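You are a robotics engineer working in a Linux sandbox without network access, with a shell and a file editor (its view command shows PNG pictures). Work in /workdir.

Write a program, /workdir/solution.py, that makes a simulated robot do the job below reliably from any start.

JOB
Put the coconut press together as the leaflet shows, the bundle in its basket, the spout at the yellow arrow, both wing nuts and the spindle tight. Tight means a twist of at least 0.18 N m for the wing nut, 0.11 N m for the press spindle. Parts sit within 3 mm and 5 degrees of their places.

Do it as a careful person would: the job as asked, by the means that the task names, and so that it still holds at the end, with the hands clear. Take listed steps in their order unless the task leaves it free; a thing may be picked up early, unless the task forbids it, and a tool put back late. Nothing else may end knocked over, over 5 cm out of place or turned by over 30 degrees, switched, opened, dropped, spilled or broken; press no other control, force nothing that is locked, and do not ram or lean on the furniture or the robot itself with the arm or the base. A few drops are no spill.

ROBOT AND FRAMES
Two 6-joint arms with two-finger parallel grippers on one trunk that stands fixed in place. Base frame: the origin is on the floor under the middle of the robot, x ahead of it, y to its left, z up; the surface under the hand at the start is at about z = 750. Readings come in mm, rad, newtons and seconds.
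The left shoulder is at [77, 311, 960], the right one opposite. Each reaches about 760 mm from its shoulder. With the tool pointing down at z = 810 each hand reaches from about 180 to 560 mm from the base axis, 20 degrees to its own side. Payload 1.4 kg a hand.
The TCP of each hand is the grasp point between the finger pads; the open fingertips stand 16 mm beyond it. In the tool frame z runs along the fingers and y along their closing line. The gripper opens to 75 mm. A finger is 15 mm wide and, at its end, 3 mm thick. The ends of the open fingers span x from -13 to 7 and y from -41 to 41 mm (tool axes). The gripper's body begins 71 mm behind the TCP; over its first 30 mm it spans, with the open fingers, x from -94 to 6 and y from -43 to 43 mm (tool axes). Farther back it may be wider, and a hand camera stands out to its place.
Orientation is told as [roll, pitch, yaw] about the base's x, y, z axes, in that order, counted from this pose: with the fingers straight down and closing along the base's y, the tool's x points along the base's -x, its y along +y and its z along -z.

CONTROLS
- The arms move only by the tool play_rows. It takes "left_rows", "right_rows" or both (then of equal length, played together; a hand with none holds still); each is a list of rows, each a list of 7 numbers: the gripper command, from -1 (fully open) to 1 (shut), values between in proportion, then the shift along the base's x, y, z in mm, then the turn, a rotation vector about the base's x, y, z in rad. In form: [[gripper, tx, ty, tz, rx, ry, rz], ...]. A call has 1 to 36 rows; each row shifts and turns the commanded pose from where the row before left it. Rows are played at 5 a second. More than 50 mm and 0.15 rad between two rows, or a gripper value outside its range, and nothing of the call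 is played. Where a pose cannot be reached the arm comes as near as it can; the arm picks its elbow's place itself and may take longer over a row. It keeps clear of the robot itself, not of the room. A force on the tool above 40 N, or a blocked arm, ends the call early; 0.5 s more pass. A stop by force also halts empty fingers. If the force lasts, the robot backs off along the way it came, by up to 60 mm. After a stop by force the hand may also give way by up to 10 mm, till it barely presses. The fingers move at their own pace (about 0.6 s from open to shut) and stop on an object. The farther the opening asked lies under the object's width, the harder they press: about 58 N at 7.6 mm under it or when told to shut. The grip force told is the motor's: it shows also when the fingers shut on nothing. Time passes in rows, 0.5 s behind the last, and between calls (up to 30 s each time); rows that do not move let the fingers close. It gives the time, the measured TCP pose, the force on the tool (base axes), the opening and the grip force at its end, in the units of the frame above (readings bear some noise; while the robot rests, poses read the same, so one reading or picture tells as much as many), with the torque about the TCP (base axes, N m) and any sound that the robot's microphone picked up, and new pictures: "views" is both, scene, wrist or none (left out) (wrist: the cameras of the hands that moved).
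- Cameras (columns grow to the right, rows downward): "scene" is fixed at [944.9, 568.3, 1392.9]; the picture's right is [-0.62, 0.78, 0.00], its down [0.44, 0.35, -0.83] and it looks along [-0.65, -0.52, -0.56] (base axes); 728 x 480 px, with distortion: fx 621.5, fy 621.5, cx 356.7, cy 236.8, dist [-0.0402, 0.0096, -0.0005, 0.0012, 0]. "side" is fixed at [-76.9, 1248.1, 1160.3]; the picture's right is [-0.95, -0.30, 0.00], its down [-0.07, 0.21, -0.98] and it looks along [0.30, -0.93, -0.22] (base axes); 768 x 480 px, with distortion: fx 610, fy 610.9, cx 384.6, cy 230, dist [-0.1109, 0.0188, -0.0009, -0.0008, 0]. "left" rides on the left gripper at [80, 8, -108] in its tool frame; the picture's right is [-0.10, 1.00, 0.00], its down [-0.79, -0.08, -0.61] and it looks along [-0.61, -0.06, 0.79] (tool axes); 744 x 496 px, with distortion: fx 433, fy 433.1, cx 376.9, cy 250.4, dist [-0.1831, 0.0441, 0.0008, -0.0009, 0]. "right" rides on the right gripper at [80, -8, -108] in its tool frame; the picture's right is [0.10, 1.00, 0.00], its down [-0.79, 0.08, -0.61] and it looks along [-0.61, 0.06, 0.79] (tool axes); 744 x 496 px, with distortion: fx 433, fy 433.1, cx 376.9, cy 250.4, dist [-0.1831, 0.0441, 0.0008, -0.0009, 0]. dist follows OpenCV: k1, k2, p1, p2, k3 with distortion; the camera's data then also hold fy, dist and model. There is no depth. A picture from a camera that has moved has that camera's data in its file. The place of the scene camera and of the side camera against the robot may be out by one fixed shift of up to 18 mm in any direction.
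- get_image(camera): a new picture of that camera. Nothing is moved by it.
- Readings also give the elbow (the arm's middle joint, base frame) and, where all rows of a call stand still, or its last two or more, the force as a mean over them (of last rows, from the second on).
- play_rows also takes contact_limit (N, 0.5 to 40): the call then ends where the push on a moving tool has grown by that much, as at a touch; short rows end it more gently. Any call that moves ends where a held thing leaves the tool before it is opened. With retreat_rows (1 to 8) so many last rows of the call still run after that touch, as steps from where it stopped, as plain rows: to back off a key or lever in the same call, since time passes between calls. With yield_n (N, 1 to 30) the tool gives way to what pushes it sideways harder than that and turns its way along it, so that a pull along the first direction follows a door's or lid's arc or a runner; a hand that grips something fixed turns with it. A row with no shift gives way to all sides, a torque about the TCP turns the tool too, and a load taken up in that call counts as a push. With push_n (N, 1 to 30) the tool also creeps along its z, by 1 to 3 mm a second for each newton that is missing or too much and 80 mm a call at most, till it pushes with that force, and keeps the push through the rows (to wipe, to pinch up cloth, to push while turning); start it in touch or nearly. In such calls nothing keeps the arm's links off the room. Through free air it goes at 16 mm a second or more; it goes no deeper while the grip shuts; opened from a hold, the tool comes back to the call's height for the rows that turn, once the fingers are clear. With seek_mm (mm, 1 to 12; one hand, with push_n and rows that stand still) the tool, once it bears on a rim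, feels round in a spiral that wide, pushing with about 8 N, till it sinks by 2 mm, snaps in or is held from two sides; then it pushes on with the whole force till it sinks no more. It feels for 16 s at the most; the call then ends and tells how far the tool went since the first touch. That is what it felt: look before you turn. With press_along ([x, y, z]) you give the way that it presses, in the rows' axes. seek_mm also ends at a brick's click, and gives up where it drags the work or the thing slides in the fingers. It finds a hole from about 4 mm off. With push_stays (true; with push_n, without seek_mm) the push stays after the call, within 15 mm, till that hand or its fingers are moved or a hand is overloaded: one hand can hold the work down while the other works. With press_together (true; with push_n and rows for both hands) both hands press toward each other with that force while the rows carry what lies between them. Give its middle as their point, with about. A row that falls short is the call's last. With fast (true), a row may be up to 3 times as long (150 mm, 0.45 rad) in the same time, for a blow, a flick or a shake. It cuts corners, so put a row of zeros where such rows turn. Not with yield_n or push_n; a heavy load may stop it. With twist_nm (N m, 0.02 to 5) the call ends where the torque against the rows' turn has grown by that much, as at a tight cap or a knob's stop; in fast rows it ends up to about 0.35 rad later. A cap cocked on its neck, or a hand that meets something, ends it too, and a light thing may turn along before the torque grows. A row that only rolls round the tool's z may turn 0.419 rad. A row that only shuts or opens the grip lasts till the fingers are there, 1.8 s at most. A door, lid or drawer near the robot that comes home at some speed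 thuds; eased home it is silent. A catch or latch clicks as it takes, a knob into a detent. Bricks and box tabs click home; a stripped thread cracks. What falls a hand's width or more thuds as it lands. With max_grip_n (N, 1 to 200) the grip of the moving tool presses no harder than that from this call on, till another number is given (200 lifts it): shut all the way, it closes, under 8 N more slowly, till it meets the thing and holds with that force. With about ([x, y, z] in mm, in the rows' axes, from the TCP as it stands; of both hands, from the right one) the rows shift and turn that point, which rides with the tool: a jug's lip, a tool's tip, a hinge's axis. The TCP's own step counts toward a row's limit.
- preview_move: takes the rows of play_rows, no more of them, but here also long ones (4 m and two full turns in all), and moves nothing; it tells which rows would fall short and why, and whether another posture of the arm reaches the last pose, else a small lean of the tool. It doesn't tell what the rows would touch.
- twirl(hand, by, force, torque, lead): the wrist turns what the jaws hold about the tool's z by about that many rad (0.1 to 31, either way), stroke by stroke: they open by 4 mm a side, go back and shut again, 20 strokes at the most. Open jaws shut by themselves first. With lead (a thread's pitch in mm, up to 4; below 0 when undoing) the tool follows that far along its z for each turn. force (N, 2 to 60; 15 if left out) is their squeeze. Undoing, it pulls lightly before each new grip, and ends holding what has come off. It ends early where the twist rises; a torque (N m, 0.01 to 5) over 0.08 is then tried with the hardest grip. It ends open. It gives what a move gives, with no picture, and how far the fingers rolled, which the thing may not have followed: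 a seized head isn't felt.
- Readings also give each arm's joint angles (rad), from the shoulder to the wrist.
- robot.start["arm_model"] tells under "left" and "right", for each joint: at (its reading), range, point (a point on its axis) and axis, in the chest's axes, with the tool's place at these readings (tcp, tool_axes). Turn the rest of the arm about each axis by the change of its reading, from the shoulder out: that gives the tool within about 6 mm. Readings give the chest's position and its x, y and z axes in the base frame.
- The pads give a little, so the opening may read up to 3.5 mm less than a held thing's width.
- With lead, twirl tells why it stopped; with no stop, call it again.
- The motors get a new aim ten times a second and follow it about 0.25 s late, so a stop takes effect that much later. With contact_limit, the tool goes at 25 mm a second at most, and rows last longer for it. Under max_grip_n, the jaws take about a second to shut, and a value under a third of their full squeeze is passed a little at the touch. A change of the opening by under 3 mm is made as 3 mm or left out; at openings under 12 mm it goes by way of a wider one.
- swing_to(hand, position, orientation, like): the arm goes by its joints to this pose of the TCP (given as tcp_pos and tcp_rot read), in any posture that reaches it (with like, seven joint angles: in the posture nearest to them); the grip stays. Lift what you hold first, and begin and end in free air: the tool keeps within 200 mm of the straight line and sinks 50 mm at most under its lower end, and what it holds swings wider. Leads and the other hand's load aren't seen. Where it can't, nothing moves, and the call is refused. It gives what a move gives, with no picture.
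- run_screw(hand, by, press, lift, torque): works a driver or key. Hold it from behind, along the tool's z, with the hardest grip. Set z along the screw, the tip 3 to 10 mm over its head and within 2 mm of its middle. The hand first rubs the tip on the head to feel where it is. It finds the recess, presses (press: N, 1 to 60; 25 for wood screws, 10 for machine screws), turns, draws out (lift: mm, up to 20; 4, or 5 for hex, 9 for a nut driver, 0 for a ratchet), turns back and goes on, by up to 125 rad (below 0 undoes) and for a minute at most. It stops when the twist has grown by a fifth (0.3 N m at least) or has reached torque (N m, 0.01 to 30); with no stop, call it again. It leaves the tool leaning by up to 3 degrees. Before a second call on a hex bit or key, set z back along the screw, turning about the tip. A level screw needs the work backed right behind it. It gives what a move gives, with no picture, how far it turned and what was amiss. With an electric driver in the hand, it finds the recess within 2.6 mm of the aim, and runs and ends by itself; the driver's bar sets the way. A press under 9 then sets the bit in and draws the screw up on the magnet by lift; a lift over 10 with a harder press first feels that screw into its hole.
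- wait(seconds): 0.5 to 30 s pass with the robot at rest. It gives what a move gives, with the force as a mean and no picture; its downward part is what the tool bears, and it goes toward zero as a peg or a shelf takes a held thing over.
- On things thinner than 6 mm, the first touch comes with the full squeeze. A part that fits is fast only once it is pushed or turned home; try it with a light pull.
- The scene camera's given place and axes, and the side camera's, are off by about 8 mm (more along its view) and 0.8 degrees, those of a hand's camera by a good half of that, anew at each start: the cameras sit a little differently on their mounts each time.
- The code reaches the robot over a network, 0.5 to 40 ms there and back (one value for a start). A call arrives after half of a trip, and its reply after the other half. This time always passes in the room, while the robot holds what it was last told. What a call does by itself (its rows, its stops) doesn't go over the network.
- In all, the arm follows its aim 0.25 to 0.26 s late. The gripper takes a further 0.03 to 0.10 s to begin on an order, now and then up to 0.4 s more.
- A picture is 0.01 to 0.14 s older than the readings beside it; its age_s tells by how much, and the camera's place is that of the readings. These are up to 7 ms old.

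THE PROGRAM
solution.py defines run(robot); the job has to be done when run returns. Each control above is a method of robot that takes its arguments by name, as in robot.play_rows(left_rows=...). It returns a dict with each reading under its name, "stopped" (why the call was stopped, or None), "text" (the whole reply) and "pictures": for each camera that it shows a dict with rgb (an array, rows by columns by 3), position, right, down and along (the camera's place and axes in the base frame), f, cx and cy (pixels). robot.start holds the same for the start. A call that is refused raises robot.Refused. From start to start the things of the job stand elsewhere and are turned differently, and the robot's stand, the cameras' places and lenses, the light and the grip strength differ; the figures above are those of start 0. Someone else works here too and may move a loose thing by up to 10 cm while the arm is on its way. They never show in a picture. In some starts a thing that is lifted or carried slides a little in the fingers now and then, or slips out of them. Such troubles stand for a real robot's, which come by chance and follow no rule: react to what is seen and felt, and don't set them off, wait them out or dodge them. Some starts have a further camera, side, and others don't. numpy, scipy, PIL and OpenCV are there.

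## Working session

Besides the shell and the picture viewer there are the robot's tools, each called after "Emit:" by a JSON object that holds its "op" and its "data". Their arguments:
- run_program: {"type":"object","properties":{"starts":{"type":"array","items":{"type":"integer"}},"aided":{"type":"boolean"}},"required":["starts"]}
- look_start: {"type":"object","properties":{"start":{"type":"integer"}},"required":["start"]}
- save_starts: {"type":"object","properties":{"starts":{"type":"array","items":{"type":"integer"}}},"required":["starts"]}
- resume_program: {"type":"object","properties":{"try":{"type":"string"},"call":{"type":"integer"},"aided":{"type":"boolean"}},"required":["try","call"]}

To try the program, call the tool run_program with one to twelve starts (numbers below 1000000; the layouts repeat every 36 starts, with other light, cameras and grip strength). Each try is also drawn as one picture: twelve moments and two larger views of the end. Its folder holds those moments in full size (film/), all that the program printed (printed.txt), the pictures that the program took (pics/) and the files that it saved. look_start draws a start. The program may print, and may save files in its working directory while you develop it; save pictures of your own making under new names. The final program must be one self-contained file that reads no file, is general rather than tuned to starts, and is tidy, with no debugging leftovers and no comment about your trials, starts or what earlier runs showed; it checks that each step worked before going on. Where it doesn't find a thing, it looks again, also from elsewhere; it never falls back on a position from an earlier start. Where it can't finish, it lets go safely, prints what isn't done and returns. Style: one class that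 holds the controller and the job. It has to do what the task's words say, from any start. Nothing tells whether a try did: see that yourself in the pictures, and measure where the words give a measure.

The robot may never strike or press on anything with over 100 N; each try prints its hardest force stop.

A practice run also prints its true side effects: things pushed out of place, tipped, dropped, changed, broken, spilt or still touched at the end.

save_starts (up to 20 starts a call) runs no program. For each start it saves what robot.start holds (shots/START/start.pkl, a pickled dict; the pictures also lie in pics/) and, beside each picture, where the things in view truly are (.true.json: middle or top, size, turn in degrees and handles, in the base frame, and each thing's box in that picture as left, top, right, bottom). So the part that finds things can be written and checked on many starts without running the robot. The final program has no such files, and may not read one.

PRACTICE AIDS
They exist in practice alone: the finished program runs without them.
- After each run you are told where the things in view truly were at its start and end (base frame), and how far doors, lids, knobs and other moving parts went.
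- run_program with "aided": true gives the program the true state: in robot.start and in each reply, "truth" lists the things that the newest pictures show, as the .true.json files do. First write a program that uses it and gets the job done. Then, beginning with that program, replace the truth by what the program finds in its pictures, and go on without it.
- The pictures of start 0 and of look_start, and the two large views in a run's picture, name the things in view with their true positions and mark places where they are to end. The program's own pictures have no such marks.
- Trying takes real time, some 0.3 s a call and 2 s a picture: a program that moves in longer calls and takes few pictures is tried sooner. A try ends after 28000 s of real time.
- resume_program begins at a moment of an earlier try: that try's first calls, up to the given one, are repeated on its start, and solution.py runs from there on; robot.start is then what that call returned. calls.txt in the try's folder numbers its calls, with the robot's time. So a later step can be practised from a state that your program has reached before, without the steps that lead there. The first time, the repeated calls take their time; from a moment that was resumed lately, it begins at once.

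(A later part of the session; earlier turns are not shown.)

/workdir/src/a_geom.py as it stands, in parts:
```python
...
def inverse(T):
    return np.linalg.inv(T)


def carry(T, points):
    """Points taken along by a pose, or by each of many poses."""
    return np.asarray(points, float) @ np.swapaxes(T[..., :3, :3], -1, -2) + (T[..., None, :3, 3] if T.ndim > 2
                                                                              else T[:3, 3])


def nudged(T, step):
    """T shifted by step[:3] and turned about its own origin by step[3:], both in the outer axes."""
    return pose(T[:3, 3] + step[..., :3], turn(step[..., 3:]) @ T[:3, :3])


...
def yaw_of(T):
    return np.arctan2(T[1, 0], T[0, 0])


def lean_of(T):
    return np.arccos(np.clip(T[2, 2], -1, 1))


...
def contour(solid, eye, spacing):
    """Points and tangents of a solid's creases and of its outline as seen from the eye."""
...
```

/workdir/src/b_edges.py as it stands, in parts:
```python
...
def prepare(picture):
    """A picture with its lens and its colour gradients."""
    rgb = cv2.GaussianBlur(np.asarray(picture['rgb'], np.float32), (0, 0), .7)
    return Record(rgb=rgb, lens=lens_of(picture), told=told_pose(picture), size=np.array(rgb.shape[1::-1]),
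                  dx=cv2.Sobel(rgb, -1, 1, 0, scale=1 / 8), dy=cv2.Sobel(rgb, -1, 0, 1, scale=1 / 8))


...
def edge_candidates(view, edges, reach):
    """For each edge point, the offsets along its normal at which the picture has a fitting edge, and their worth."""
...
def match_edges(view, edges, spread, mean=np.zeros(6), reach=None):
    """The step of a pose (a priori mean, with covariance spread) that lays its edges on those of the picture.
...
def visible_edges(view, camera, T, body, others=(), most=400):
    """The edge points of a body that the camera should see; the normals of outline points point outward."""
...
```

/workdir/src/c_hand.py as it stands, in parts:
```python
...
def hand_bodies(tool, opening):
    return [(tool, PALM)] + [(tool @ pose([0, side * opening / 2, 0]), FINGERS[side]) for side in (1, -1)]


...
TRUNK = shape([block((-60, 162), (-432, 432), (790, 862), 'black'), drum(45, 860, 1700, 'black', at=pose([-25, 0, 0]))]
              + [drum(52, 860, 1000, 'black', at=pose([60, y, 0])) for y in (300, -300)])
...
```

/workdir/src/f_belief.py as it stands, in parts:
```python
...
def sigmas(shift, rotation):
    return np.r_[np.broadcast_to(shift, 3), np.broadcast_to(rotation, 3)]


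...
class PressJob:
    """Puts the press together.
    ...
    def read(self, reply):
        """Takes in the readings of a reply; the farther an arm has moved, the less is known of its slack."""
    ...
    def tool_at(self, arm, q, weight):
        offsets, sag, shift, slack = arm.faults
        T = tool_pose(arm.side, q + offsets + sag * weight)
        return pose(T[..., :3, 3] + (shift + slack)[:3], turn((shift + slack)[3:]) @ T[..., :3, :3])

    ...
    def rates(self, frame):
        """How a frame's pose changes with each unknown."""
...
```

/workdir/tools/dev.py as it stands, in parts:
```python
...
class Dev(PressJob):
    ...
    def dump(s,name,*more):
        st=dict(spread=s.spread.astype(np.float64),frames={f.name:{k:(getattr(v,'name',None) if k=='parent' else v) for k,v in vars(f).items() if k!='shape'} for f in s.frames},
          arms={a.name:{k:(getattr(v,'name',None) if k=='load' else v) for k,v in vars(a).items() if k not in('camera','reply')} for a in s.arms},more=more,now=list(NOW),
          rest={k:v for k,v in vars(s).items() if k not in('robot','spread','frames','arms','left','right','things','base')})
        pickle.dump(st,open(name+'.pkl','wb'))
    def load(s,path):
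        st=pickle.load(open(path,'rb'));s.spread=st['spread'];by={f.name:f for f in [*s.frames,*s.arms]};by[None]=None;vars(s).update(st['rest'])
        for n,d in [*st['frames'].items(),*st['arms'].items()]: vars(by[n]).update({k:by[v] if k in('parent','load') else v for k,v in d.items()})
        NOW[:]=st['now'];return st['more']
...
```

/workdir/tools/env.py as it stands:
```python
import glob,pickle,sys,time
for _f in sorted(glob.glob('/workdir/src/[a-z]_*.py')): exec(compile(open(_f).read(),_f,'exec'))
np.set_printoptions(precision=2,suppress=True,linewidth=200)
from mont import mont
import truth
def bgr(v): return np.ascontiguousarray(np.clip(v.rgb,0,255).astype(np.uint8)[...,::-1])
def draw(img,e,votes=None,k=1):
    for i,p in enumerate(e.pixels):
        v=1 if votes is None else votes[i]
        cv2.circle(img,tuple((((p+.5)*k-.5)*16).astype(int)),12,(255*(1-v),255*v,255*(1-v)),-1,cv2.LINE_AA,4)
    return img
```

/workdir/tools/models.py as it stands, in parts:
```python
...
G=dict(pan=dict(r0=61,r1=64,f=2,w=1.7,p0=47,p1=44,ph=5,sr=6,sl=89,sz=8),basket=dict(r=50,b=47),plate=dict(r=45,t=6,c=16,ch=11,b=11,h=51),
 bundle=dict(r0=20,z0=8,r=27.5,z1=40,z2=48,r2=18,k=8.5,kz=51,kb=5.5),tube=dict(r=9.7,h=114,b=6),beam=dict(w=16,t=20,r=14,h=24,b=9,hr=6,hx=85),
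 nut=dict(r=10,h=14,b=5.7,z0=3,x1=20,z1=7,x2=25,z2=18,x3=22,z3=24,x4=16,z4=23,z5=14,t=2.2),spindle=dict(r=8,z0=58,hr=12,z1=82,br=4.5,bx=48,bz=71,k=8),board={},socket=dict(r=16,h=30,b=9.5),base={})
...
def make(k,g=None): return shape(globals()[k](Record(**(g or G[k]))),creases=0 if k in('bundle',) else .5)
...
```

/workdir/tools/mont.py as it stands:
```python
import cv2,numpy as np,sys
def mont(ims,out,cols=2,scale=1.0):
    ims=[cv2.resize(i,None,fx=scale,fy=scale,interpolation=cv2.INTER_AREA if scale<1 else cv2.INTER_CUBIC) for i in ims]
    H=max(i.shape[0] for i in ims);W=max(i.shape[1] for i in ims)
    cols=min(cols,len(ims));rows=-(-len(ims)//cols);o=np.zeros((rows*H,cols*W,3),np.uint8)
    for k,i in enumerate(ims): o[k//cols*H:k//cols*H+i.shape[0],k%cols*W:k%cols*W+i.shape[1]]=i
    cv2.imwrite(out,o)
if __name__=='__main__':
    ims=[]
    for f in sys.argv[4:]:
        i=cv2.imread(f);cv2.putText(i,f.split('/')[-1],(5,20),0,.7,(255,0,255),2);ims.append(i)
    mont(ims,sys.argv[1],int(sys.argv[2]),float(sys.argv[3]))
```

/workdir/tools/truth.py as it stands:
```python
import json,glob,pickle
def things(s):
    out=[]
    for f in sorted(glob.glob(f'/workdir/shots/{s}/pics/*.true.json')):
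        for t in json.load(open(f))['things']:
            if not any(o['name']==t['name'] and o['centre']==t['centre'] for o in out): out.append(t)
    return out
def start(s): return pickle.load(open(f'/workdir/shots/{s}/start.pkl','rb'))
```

```bash
cd /workdir; head -70 runs/010_start0/log.txt; tail -3 runs/010_start0/log.txt
```

```text
   1    0.0  see l base True m0.63 w119 [-24.1 8.3 -7.0 0.8 -1.2 -2.7] -> [389.9  26.1 750. ] y18.2 l0.0
   1    0.0  see l board True m0.74 w275 [2.4 -5.8 -1.2 0.1 0.5 0.6] -> [384.1 325.1 750. ] y-85.4 l0.0
   2    0.0  see r base True m0.49 w99 [-5.4 3.8 2.5 0.2 -0.9 1.3] -> [389.9  26.9 750. ] y18.2 l0.0
   2    0.0  see r board2 True m0.87 w318 [-1.9 1.7 -0.0 0.5 0.2 0.7] -> [ 382.8 -274.2  750. ] y-82.1 l0.0
   3    4.4 travel l [472. 219. 888.]  err [0.7 -0.6 0.9 0.0 -0.3 0.2] cpu0.0
   5    8.0   miss [-0.3 -0.1 0.9 -0.0 -0.0 -0.0] [ 1. 11.  9. -7.  1. -2.]
   6    9.6   miss [-0.6 0.6 -0.2 0.1 -0.2 0.2] [ 3. 13.  4. -3.  3. -7.]
   7   11.1   miss [-0.1 -0.9 -0.3 -0.1 0.0 -0.1] [ 2. 13.  4. -2.  5. -6.]
   8   12.6   miss [1.0 -0.2 1.6 -0.2 -0.1 0.1] [ 3. 13. 12. -7.  9. -6.]
   9   12.6  see l base True m0.70 w144 [1.8 -1.4 8.8 -0.2 -0.4 0.2] -> [390.   26.2 750. ] y18.4 l0.0
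   9   12.6  see l board True m0.86 w81 [-4.1 -0.8 -4.3 0.1 0.2 -0.1] -> [380.5 326.7 750. ] y-85.6 l0.1
   9   12.6  see l pan True m0.65 w293 [-1.9 -1.0 -4.0 0.0 -1.8 0.2] -> [479.1 244.4 754.5] y-69.9 l1.4
   9   12.6  see l basket True m0.72 w165 [-1.9 0.8 1.4 0.3 0.9 0.0] -> [292.3 282.8 758.7] y101.0 l0.8
  10   18.8 travel l [432. 192. 819.]  err [-2.4 1.0 -3.3 0.3 0.3 -0.2] cpu0.1
  12   22.5   miss [-0.6 1.1 -1.4 -0.0 0.1 0.1] [3. 8. 4. 0. 4. 1.]
  13   24.0   miss [0.1 -0.5 0.2 -0.3 -0.1 0.0] [ 3. 11.  1. -0.  7.  5.]
  14   25.6   miss [0.8 -0.4 0.5 -0.1 -0.2 -0.1] [ 3. 13.  1.  5.  7.  8.]
  15   27.1   miss [-1.1 0.1 -1.4 0.2 0.1 0.1] [1. 9. 1. 2. 5. 3.]
  16   27.1  see l board False m0.29 w160 [2.4 -2.0 0.4 0.3 0.4 -0.2] -> [381.  326.9 750. ] y-85.6 l0.1
  16   27.1  see l pan True m0.60 w298 [1.7 -2.3 3.1 0.2 2.1 -0.4] -> [479.3 244.6 755.8] y-70.1 l0.2
  16   27.1  see l basket True m0.80 w60 [-2.7 0.1 4.8 -0.5 -0.1 0.1] -> [289.4 284.7 763. ] y101.0 l0.6
  16   27.1  see l plate True m0.77 w38 [-2.3 -1.8 -1.4 -9.2 -0.5 0.1] -> [403.4 470.2 756.6] y98.1 l9.1
  17   33.4 travel l [406. 340. 839.]  err [-1.6 -0.6 -2.2 -0.1 0.2 -0.1] cpu0.2
  18   33.4  see l base True m0.64 w303 [-1.1 -0.2 1.4 -0.3 0.1 -0.1] -> [390.1  26.1 750. ] y18.3 l0.0
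  18   33.4  see l board True m0.83 w109 [1.4 1.1 0.6 0.2 -0.1 -0.1] -> [381.9 327.5 750. ] y-85.7 l0.0
  18   33.4  see l pan True m0.64 w289 [1.0 0.7 1.7 -0.4 0.2 0.6] -> [480.2 245.6 758.1] y-69.9 l0.1
  18   33.4  see l basket True m0.77 w184 [0.4 -1.1 -5.5 0.7 -0.0 -0.0] -> [290.8 285.1 759.1] y101.0 l0.6
  18   33.4  see l spindle True m0.70 w22 [3.4 1.1 -2.8 -4.0 3.0 -1.7] -> [ 424.6 -330.6  763.6] y49.2 l85.7
  19   37.1 travel l [363. 223. 862.]  err [-1.3 0.7 -1.8 0.1 0.4 -0.0] cpu0.1
  20   37.1  see l base True m0.50 w174 [0.2 -0.0 2.1 -0.2 0.2 0.2] -> [389.9  26.  750. ] y18.3 l0.0
  20   37.1  see l board True m0.93 w110 [-0.7 -0.3 0.0 0.1 0.1 0.2] -> [382.4 328.  750. ] y-85.8 l0.1
  20   37.1  see l board2 True m0.45 w22 [0.0 -0.1 -0.1 -0.0 0.0 0.0] -> [ 382.8 -274.2  750. ] y-82.1 l0.0
  20   37.1  see l pan True m0.58 w271 [1.7 0.3 -0.3 -0.3 -0.2 0.2] -> [480.4 245.9 758.4] y-69.9 l0.1
  20   37.1  see l basket True m0.72 w102 [0.0 -1.4 1.0 -0.7 0.5 0.0] -> [291.6 284.5 758.8] y101.0 l0.6
  21   42.1 travel l [424. 218. 873.]  err [-1.0 -0.3 -0.9 0.0 0.3 -0.2] cpu0.1
  22   42.1  see l board True m0.65 w170 [-0.8 1.9 -1.4 -0.0 0.2 0.4] -> [382.5 328.3 750. ] y-85.8 l0.1
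  22   42.1  see l pan True m0.54 w261 [1.9 0.8 -1.7 0.4 0.2 -0.4] -> [480.3 246.1 758.3] y-70.0 l0.1
  22   42.1  see l basket True m0.86 w91 [-0.1 -1.7 -0.1 -0.5 -0.6 0.0] -> [291.5 283.7 758.3] y101.1 l0.3
  22   42.1  see l plate True m0.68 w114 [-0.2 0.7 -1.0 -1.5 0.3 -0.7] -> [403.9 471.2 756.9] y97.0 l10.6
  23   48.5 travel l [490. 309. 864.]  err [1.0 0.3 0.6 -0.1 0.0 -0.1] cpu0.1
  24   48.5  see l base True m0.61 w311 [-1.6 -0.7 1.9 -0.2 0.7 -0.0] -> [389.9  25.9 750. ] y18.3 l0.1
  24   48.5  see l board True m0.88 w75 [0.9 0.6 -0.4 -0.0 0.0 0.2] -> [382.5 328.3 750. ] y-85.7 l0.1
  24   48.5  see l board2 True m0.75 w72 [-0.7 0.2 -0.2 -0.2 -0.0 -0.1] -> [ 382.7 -274.   750. ] y-82.1 l0.0
  24   48.5  see l pan True m0.57 w262 [0.4 -0.1 -0.7 -0.1 0.2 -0.0] -> [480.6 245.9 758.2] y-70.0 l0.1
  24   48.5  see l basket True m0.77 w127 [1.4 -0.7 0.1 0.1 -0.2 0.0] -> [292.1 283.2 758.2] y101.2 l0.1
  24   48.5  see l tube2 True m0.95 w32 [0.2 -0.8 -0.3 0.1 -0.0 0.0] -> [ 469.2 -239.1  757.8] y-83.0 l0.0
  24   48.5  see l beam True m0.52 w80 [0.3 0.6 -1.9 0.2 -0.0 0.3] -> [ 527.2 -201.5  756.2] y-78.7 l0.1
  24   48.5  see l nut2 True m0.74 w36 [0.5 -0.7 -0.4 1.1 0.3 0.1] -> [ 280.6 -373.1  757.8] y165.0 l0.3
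  25   52.1 travel l [315. 262. 889.]  err [-1.5 0.8 -2.4 0.3 0.4 -0.0] cpu0.0
  27   55.8   miss [-1.3 -0.2 -1.5 -0.1 0.1 -0.1] [-0. 11. -1.  2.  3.  6.]
  28   57.3   miss [-1.7 -0.6 -2.1 -0.3 0.4 0.2] [-2.  7.  3. -1. 11.  5.]
  29   58.8   miss [-0.2 0.7 -0.7 0.3 0.1 -0.3] [-4.  4.  1.  0.  5.  6.]
  30   60.3   miss [-0.2 -0.4 0.3 -0.0 -0.0 -0.1] [-6.  6. -0.  0.  5.  6.]
  31   60.3  see l base True m0.75 w114 [-1.5 -0.7 0.4 -0.0 0.3 -0.0] -> [389.9  25.8 750. ] y18.3 l0.0
  31   60.3  see l board True m0.81 w158 [0.8 0.7 0.3 0.0 0.1 0.1] -> [382.9 328.2 750. ] y-85.7 l0.1
  31   60.3  see l pan True m0.52 w190 [0.7 1.0 -1.3 -0.2 0.2 0.4] -> [480.8 246.1 758.2] y-69.9 l0.2
  31   60.3  see l basket True m0.73 w330 [1.3 0.4 0.5 0.1 -0.4 -0.0] -> [292.7 283.6 758.2] y101.1 l0.0
  31   60.3  see l plate True m0.59 w121 [0.1 -1.2 1.5 -0.2 0.1 -0.1] -> [404.6 470.8 757.1] y97.0 l10.6
  32   64.0 travel l [304. 368. 876.]  err [-1.4 -0.6 0.3 -0.1 0.2 0.2] cpu0.1
  34   67.6   miss [-0.9 -0.2 -0.2 0.0 0.3 0.1] [-1.  9.  5. -5. -2.  2.]
  35   69.1   miss [-0.6 -0.0 -0.7 0.2 -0.0 -0.3] [-3. 11.  1. -0. -7.  3.]
  36   70.6   miss [0.2 0.2 0.8 -0.0 0.0 -0.1] [-3. 10.  6. -5. -7.  6.]
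  37   72.1   miss [0.8 -1.1 -0.4 -0.1 -0.1 -0.1] [-7.  9.  6. -3. -5.  4.]
  38   72.1  see l base True m0.70 w218 [1.3 -0.9 1.0 -0.2 0.1 0.1] -> [390.   25.8 750. ] y18.3 l0.0
  38   72.1  see l board True m0.89 w43 [0.5 -0.6 0.4 0.0 0.0 0.2] -> [382.9 328.2 750. ] y-85.7 l0.1
  38   72.1  see l board2 True m0.69 w79 [0.2 0.0 -0.8 -0.1 0.0 -0.1] -> [ 382.8 -273.8  750. ] y-82.3 l0.1
  38   72.1  see l pan True m0.68 w129 [0.3 -0.4 -0.1 -0.1 -0.0 -0.1] -> [480.8 245.9 758.3] y-69.9 l0.2
  38   72.1  see l basket True m0.76 w232 [0.0 -0.3 0.5 0.2 0.1 0.0] -> [292.7 283.4 758.4] y101.1 l0.1
  38   72.1  see l tube True m0.77 w44 [0.6 -0.5 0.2 0.1 0.2 0.0] -> [ 461.4 -179.   758.3] y-83.0 l0.2
  38   72.1  see l tube2 True m0.97 w28 [0.1 -1.0 -0.2 0.1 0.0 -0.0] -> [ 469.  -239.4  757.8] y-83.0 l0.1
 179  365.2  see r socket True m0.63 w75 [1.7 0.4 -2.4 -0.3 0.8 0.0] -> [ 476.4 -334.1  758.1] y-0.0 l0.0
 180  367.9 travel r [ 261. -469. 1028.]  err [0.2 -0.2 -0.1 0.0 0.4 -0.0] cpu0.0
 180  367.9 cpu 16.681509754
```

```bash
cd /workdir/tools; cat > ba.py <<'EOF'
from models import *
from scipy.spatial import cKDTree
run='/workdir/runs/010_start0/'
F=sorted(glob.glob(run+'s0*.pkl'));S=[pickle.load(open(f,'rb')) for f in F]
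O={n:d['T'] for n,d in S[-1]['frames'].items() if 'camera' not in n and n!='leaflet'};kind=lambda n:n.rstrip('2')
def tool(a): return PressJob.tool_at(None,Record(**a),a['q'],a['weight'])
V=[]
for st in S:
    pic,h=st['more'];pic=dict(pic,rgb=cv2.imdecode(pic['rgb'],1)[...,::-1]);a=st['arms'][h];M=S[-1]['frames'][h+' camera']['T']
    f=S[-1]['arms'][h]['faults'].copy();f[3]=0
    V.append(Record(pic=pic,M=M,cam=tool(dict(a,faults=f))@M))
if os.path.exists('ba.pkl'):
    O,C=pickle.load(open('ba.pkl','rb'))
    for v,c in zip(V,C): v.cam=c
def shape_rates(k,cam,T,e):
    eye=carry(inverse(T),cam[:3,3]);g=G[k]
    def off(g):
        P,D=(np.concatenate(p) for p in zip(*[contour(s,eye,.5) for s in globals()[k](Record(**g))]));P,D=carry(T,P),D@T[:3,:3].T
        i=cKDTree(P).query(e.world)[1];d=P[i]-e.world;d-=D[i]*(d*D[i]).sum(1)[:,None];return (d*e.rates[:,:3]).sum(1)
    if not g: return np.zeros((len(e.world),0))
    o=off(g);return np.array([(off({**g,p:g[p]+.2})-o)/.2 for p in g]).T
idx={};n=0
for k,c in [(i,6) for i in range(len(V))]+[('o'+o,6) for o in O]+[('g'+k,len(G[k])) for k in G]: idx[k]=np.arange(n,n+c);n+=c
for it in range(int(sys.argv[1])):
    B={k:make(k) for k in G};H=np.eye(n)*.01;b=np.zeros(n);M={k:[] for k in G};tiles={k:[] for k in G}
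    for k in G: H[idx['g'+k],idx['g'+k]]+=2
    for o in O: H[idx['o'+o][3:],idx['o'+o][3:]]+=300
    H[idx['obase'],idx['obase']]+=1e9
    for i,v in enumerate(V):
        w=prepare(v.pic)
        def edges(o): return visible_edges(w,v.cam,O[o],B[kind(o)],hand_bodies(v.cam@inverse(v.M),75)+[(O[p],B[kind(p)]) for p in O if p!=o]+[(np.eye(4),TRUNK)])
        if it==0 and not os.path.exists('ba.pkl'):
            E=[edges(o) for o in O];e=Record(**{k:np.concatenate([vars(x)[k] for x in E]) for k in vars(E[0])})
            e.rates=-np.hstack([e.rates[:,:3],np.cross(e.world-v.cam[:3,3],e.rates[:,:3])]);v.cam=nudged(v.cam,match_edges(w,e,np.diag(sigmas(2,.008)**2)).step)
        for o in O:
            e=edges(o);k=kind(o)
            if len(e.weight)<25: continue
            off,worth=edge_candidates(w,e,5);vote=worth*np.exp(-.5*(off/float(sys.argv[2]))**2);p=vote.argmax(1);r=np.arange(len(p));miss,vote=off[r,p],vote[r,p]
            J=np.hstack([-e.rates[:,:3],-np.cross(e.world-v.cam[:3,3],e.rates[:,:3]),e.rates,shape_rates(k,v.cam,O[o],e)]);I=np.r_[idx[i],idx['o'+o],idx['g'+k]]
            W=vote*e.weight*e.trust*(.1 if k in('board','bundle') else 1);H[np.ix_(I,I)]+=J.T@(W[:,None]*J);b[I]+=J.T@(W*miss);M[k].append(vote@e.weight/e.weight.sum())
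            lo,hi=e.pixels.min(0)-8,e.pixels.max(0)+8;sc=440/(hi-lo).max();A=np.array([[sc,0,-lo[0]*sc],[0,sc,-lo[1]*sc]])
            im=cv2.warpAffine(np.ascontiguousarray(v.pic['rgb'][...,::-1]),A,(440,440),flags=cv2.INTER_CUBIC);tiles[k].append((len(vote),draw(im,Record(pixels=(e.pixels-lo)*sc),vote)))
    d=np.linalg.solve(H,b)*1.5
    for i,v in enumerate(V): v.cam=nudged(v.cam,d[idx[i]])
    for o in O: O[o]=nudged(O[o],d[idx['o'+o]])
    for k in G: G[k]={p:round(float(x+y),2) for (p,x),y in zip(G[k].items(),d[idx['g'+k]])}
    print(it,{k:round(float(np.median(m)),2) for k,m in M.items()})
pickle.dump(G,open('G.pkl','wb'));pickle.dump((O,[v.cam for v in V]),open('ba.pkl','wb'))
for k in G: print(k,G[k])
for o in O: print(o,O[o][:3,3],'%.1f %.1f'%(57.3*yaw_of(O[o]),57.3*lean_of(O[o])),end='; ')
for out,ks in (('a','pan plate bundle'),('b','nut spindle beam')): mont([t[1] for k in ks.split() for t in sorted(tiles[k],key=lambda t:-t[0])[:7:2]],f'../tmp/{out}.png',4)
EOF
python3 ba.py 4 2.5 >/dev/null; python3 ba.py 4 1.2
```

```text
Traceback (most recent call last):
  File "/workdir/tools/ba.py", line 1, in <module>
    from models import *
  File "/workdir/tools/models.py", line 1, in <module>
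    from env import *
  File "/workdir/tools/env.py", line 2, in <module>
    for _f in sorted(glob.glob('/workdir/src/[a-z]_*.py')): exec(compile(open(_f).read(),_f,'exec'))
                                                                 ~~~~~~~^^^^^^^^^^^^^^^^^^^^^^^^^^^
  File "/workdir/src/g_move.py", line 4
    def play(self, arm, aims, **options):
IndentationError: unexpected indent
Traceback (most recent call last):
  File "/workdir/tools/ba.py", line 1, in <module>
    from models import *
  File "/workdir/tools/models.py", line 1, in <module>
    from env import *
  File "/workdir/tools/env.py", line 2, in <module>
    for _f in sorted(glob.glob('/workdir/src/[a-z]_*.py')): exec(compile(open(_f).read(),_f,'exec'))
                                                                 ~~~~~~~^^^^^^^^^^^^^^^^^^^^^^^^^^^
  File "/workdir/src/g_move.py", line 4
    def play(self, arm, aims, **options):
IndentationError: unexpected indent
```

View /workdir/tmp/a.png

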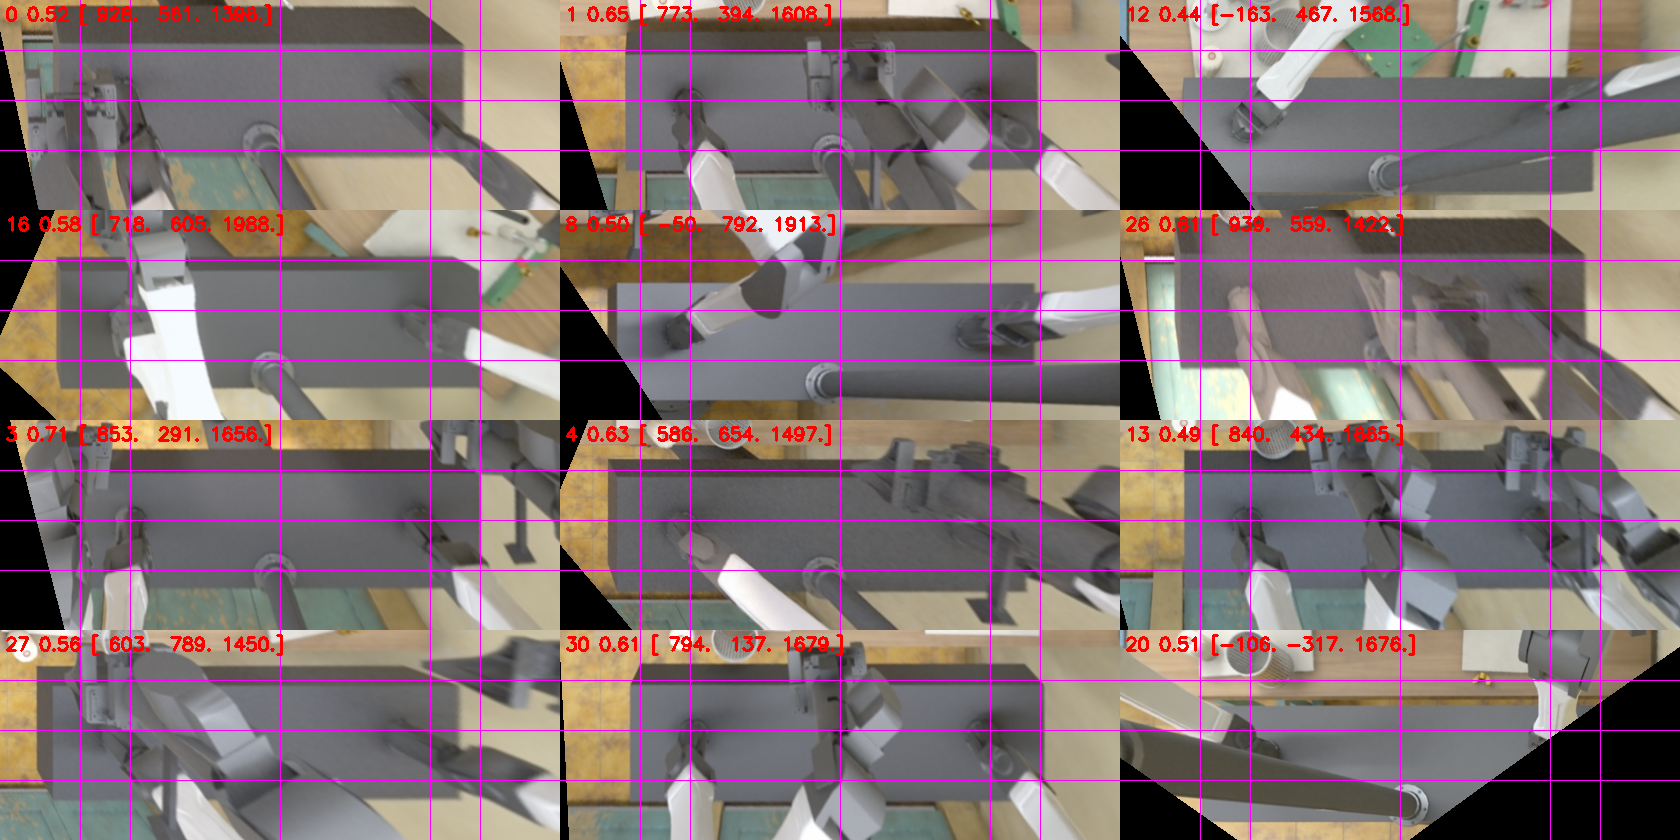

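View /workdir/tmp/b.png

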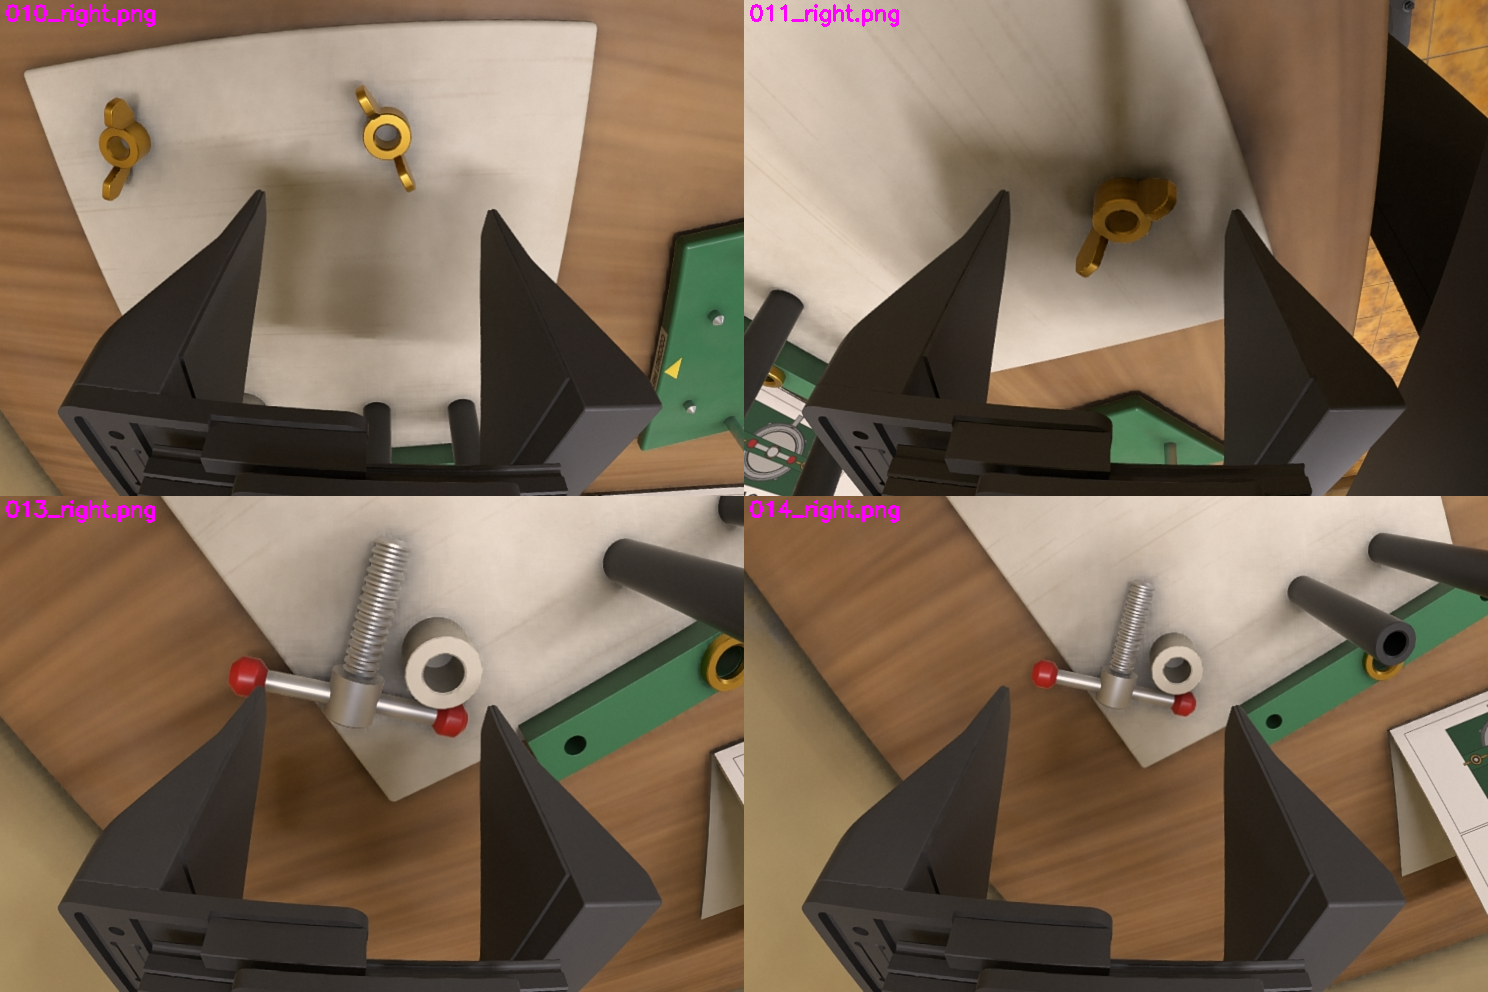

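```bash
cd /workdir/tools; python3 - <<'EOF'
s=open('env.py').read().split('\n')
s[1]="_s=''.join(open(f).read() for f in sorted(glob.glob('/workdir/src/[a-z]_*.py')));open('/workdir/tmp/all.py','w').write(_s);exec(compile(_s,'/workdir/tmp/all.py','exec'))"
open('env.py','w').write('\n'.join(s))
EOF
python3 ba.py 4 2.5 >/dev/null; python3 ba.py 4 1.2
```

```text
0 {'pan': 0.69, 'basket': 0.7, 'plate': 0.63, 'bundle': 0.06, 'tube': 0.84, 'beam': 0.75, 'nut': 0.74, 'spindle': 0.69, 'board': 0.56, 'socket': 0.74, 'base': 0.6}
1 {'pan': 0.69, 'basket': 0.7, 'plate': 0.66, 'bundle': 0.06, 'tube': 0.83, 'beam': 0.76, 'nut': 0.75, 'spindle': 0.69, 'board': 0.54, 'socket': 0.73, 'base': 0.6}
2 {'pan': 0.69, 'basket': 0.72, 'plate': 0.69, 'bundle': 0.06, 'tube': 0.83, 'beam': 0.76, 'nut': 0.75, 'spindle': 0.7, 'board': 0.56, 'socket': 0.74, 'base': 0.6}
3 {'pan': 0.67, 'basket': 0.72, 'plate': 0.71, 'bundle': 0.06, 'tube': 0.83, 'beam': 0.76, 'nut': 0.74, 'spindle': 0.7, 'board': 0.53, 'socket': 0.74, 'base': 0.6}
pan {'r0': 59.67, 'r1': 63.58, 'f': 0.31, 'w': 0.22, 'p0': 45.57, 'p1': 42.98, 'ph': 9.02, 'sr': 5.83, 'sl': 88.71, 'sz': 8.83}
basket {'r': 49.74, 'b': 46.43}
plate {'r': 45.06, 't': 4.52, 'c': 15.76, 'ch': 9.53, 'b': 11.98, 'h': 49.16}
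bundle {'r0': 20.46, 'z0': 5.68, 'r': 26.84, 'z1': 42.09, 'z2': 48.2, 'r2': 18.48, 'k': 8.05, 'kz': 52.23, 'kb': 5.98}
tube {'r': 9.79, 'h': 113.69, 'b': 5.89}
beam {'w': 16.12, 't': 17.74, 'r': 14.11, 'h': 23.44, 'b': 9.83, 'hr': 5.77, 'hx': 85.33}
nut {'r': 10.13, 'h': 12.81, 'b': 6.0, 'z0': -0.37, 'x1': 17.3, 'z1': 5.41, 'x2': 24.97, 'z2': 14.19, 'x3': 23.7, 'z3': 22.96, 'x4': 14.45, 'z4': 23.03, 'z5': 11.64, 't': 1.77}
spindle {'r': 7.8, 'z0': 57.89, 'hr': 12.01, 'z1': 79.36, 'br': 4.88, 'bx': 48.02, 'bz': 70.03, 'k': 9.23}
board {}
socket {'r': 15.94, 'h': 29.67, 'b': 8.62}
base {}
pan [480.34 245.74 758.11] -69.8 0.2; basket [292.68 282.45 758.36] 101.5 0.1; plate [403.43 468.18 759.43] 96.0 9.9; bundle [233.7  399.   765.94] -131.8 1.1; tube [ 462.42 -179.81  757.61] -83.1 0.1; tube2 [ 470.43 -239.54  757.54] -83.1 0.1; beam [ 528.11 -202.42  757.72] -78.5 0.2; nut [ 270.38 -250.19  757.31] -148.4 0.2; nut2 [ 282.09 -375.54  757.27] 165.6 0.1; spindle [ 425.42 -334.27  765.05] 50.9 86.1; board [380.87 345.06 749.44] -85.3 0.2; board2 [ 384.16 -276.27  748.82] -82.4 0.0; socket [ 478.4  -334.72  757.37] 0.0 0.7; base [390.02  26.04 750.21] 18.4 0.1; 
```

```bash
cd /workdir; python3 -c "
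import cv2,numpy as np
a=np.vstack([cv2.imread('tmp/a.png'),cv2.imread('tmp/b.png')]);cv2.imwrite('tmp/a.png',cv2.resize(a,None,fx=.7,fy=.7,interpolation=cv2.INTER_AREA))"; grep -E "bundle|l board " runs/010_start0/log.txt | cut -c1-120 | sed -n 8,36p
```

```text
  31   60.3  see l board True m0.81 w158 [0.8 0.7 0.3 0.0 0.1 0.1] -> [382.9 328.2 750. ] y-85.7 l0.1
  38   72.1  see l board True m0.89 w43 [0.5 -0.6 0.4 0.0 0.0 0.2] -> [382.9 328.2 750. ] y-85.7 l0.1
  40   77.7  see l board True m0.59 w166 [0.5 1.8 -1.2 -0.6 -0.2 -0.0] -> [383.  328.1 750. ] y-85.7 l0.1
  40   77.7  see l bundle False m0.25 w81 [-1.0 0.6 6.7 -1.2 0.6 0.0] -> [225.  395.  758.5] y-132.0 l0.0
  42   81.3  see l board True m0.76 w180 [3.5 -3.4 0.1 -0.0 0.4 -0.3] -> [386.4 324.9 750. ] y-86.0 l0.1
  44   88.6  see l board True m0.78 w66 [-1.2 0.9 -0.4 0.2 0.0 0.2] -> [384.1 325.9 750. ] y-85.7 l0.1
  44   88.6  see l bundle True m0.50 w135 [3.1 1.1 8.8 -0.1 1.5 -0.0] -> [225.4 396.4 763.7] y-132.0 l0.8
  46   94.2  see l board True m0.82 w82 [1.0 0.9 -0.6 -0.0 0.1 0.1] -> [384.3 326.5 750. ] y-85.8 l0.1
  46   94.2  see l bundle True m0.38 w101 [-2.5 -0.6 -0.2 1.0 -0.6 0.0] -> [223.8 396.6 761.9] y-132.0 l0.6
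  53  105.3  see l board True m0.80 w152 [-1.4 1.5 -1.1 0.1 -0.0 0.3] -> [384.1 326.9 750. ] y-85.7 l0.1
  53  105.3  see l bundle True m0.38 w273 [0.1 0.2 0.8 -0.7 -1.0 -0.0] -> [223.8 396.5 762.1] y-132.0 l0.3
  60  117.5  see l board True m0.86 w98 [-0.7 0.4 0.0 0.2 0.3 -0.0] -> [384.  326.8 750. ] y-85.6 l0.1
  60  117.5  see l bundle True m0.35 w246 [1.7 -0.8 -0.2 0.5 0.3 0.0] -> [223.9 396.5 761.3] y-131.9 l0.4
  62  122.0  see l board True m0.72 w176 [3.6 -0.1 -0.8 0.0 0.5 -0.0] -> [388.7 326.5 750. ] y-85.7 l0.1
  62  122.0  see l bundle True m0.42 w98 [-0.9 -2.3 3.2 -1.7 0.8 -0.0] -> [224.1 396.5 761.9] y-132.0 l0.3
  64  127.8  see l board True m0.45 w118 [-0.6 -1.8 -0.3 0.2 0.1 -0.1] -> [385.9 326.2 750. ] y-85.6 l0.1
  64  127.8  see l bundle False m0.29 w220 [1.4 0.1 -1.7 -0.4 0.0 -0.0] -> [224.  396.5 761.9] y-132.0 l0.3
  66  130.8  see l board True m0.69 w93 [-1.6 -0.4 0.9 -0.0 -0.0 -0.3] -> [385.8 326.3 750. ] y-85.6 l0.1
  66  130.8  see l bundle True m0.38 w253 [3.9 2.6 5.0 -1.2 2.0 -0.0] -> [227.7 398.9 767. ] y-132.0 l3.5
  68  135.9  see l board True m0.73 w116 [-2.3 1.0 1.0 0.0 0.1 -0.0] -> [385.6 326.4 750. ] y-85.6 l0.1
  68  135.9  see l bundle True m0.50 w284 [-0.6 -3.5 -1.0 2.8 -2.3 -0.2] -> [227.1 395.4 766. ] y-132.0 l1.2
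  75  147.3  see l board True m0.78 w174 [-1.3 -1.9 -0.6 -0.1 0.1 -0.2] -> [385.5 326.4 750. ] y-85.6 l0.1
  82  159.6  see l board True m0.85 w88 [-0.9 -1.1 -0.1 -0.1 0.2 -0.0] -> [385.5 326.3 750. ] y-85.6 l0.1
  84  165.8  see l board True m0.64 w108 [-1.3 -2.1 -2.5 0.2 0.1 -0.3] -> [385.4 326.2 750. ] y-85.6 l0.1
  86  171.3  see l board True m0.86 w121 [-0.9 -0.9 -1.9 0.1 0.1 -0.1] -> [385.4 326.2 750. ] y-85.6 l0.1
  88  176.2  see l board True m0.68 w153 [-1.7 -3.1 -0.4 0.2 0.1 0.0] -> [385. 326. 750.] y-85.6 l0.1
  88  176.2  see l bundle True m0.44 w48 [1.9 5.7 -0.0 -1.7 -2.5 0.7] -> [229.9 403.7 767.1] y-131.7 l3.1
  90  182.9  see l board True m0.85 w103 [-0.7 0.0 0.1 0.3 0.2 -0.1] -> [385.  325.9 750. ] y-85.6 l0.1
  90  182.9  see l bundle True m0.51 w132 [4.4 -8.0 -0.1 -1.5 2.4 -0.5] -> [235.5 395.8 767.7] y-131.8 l0.5
```

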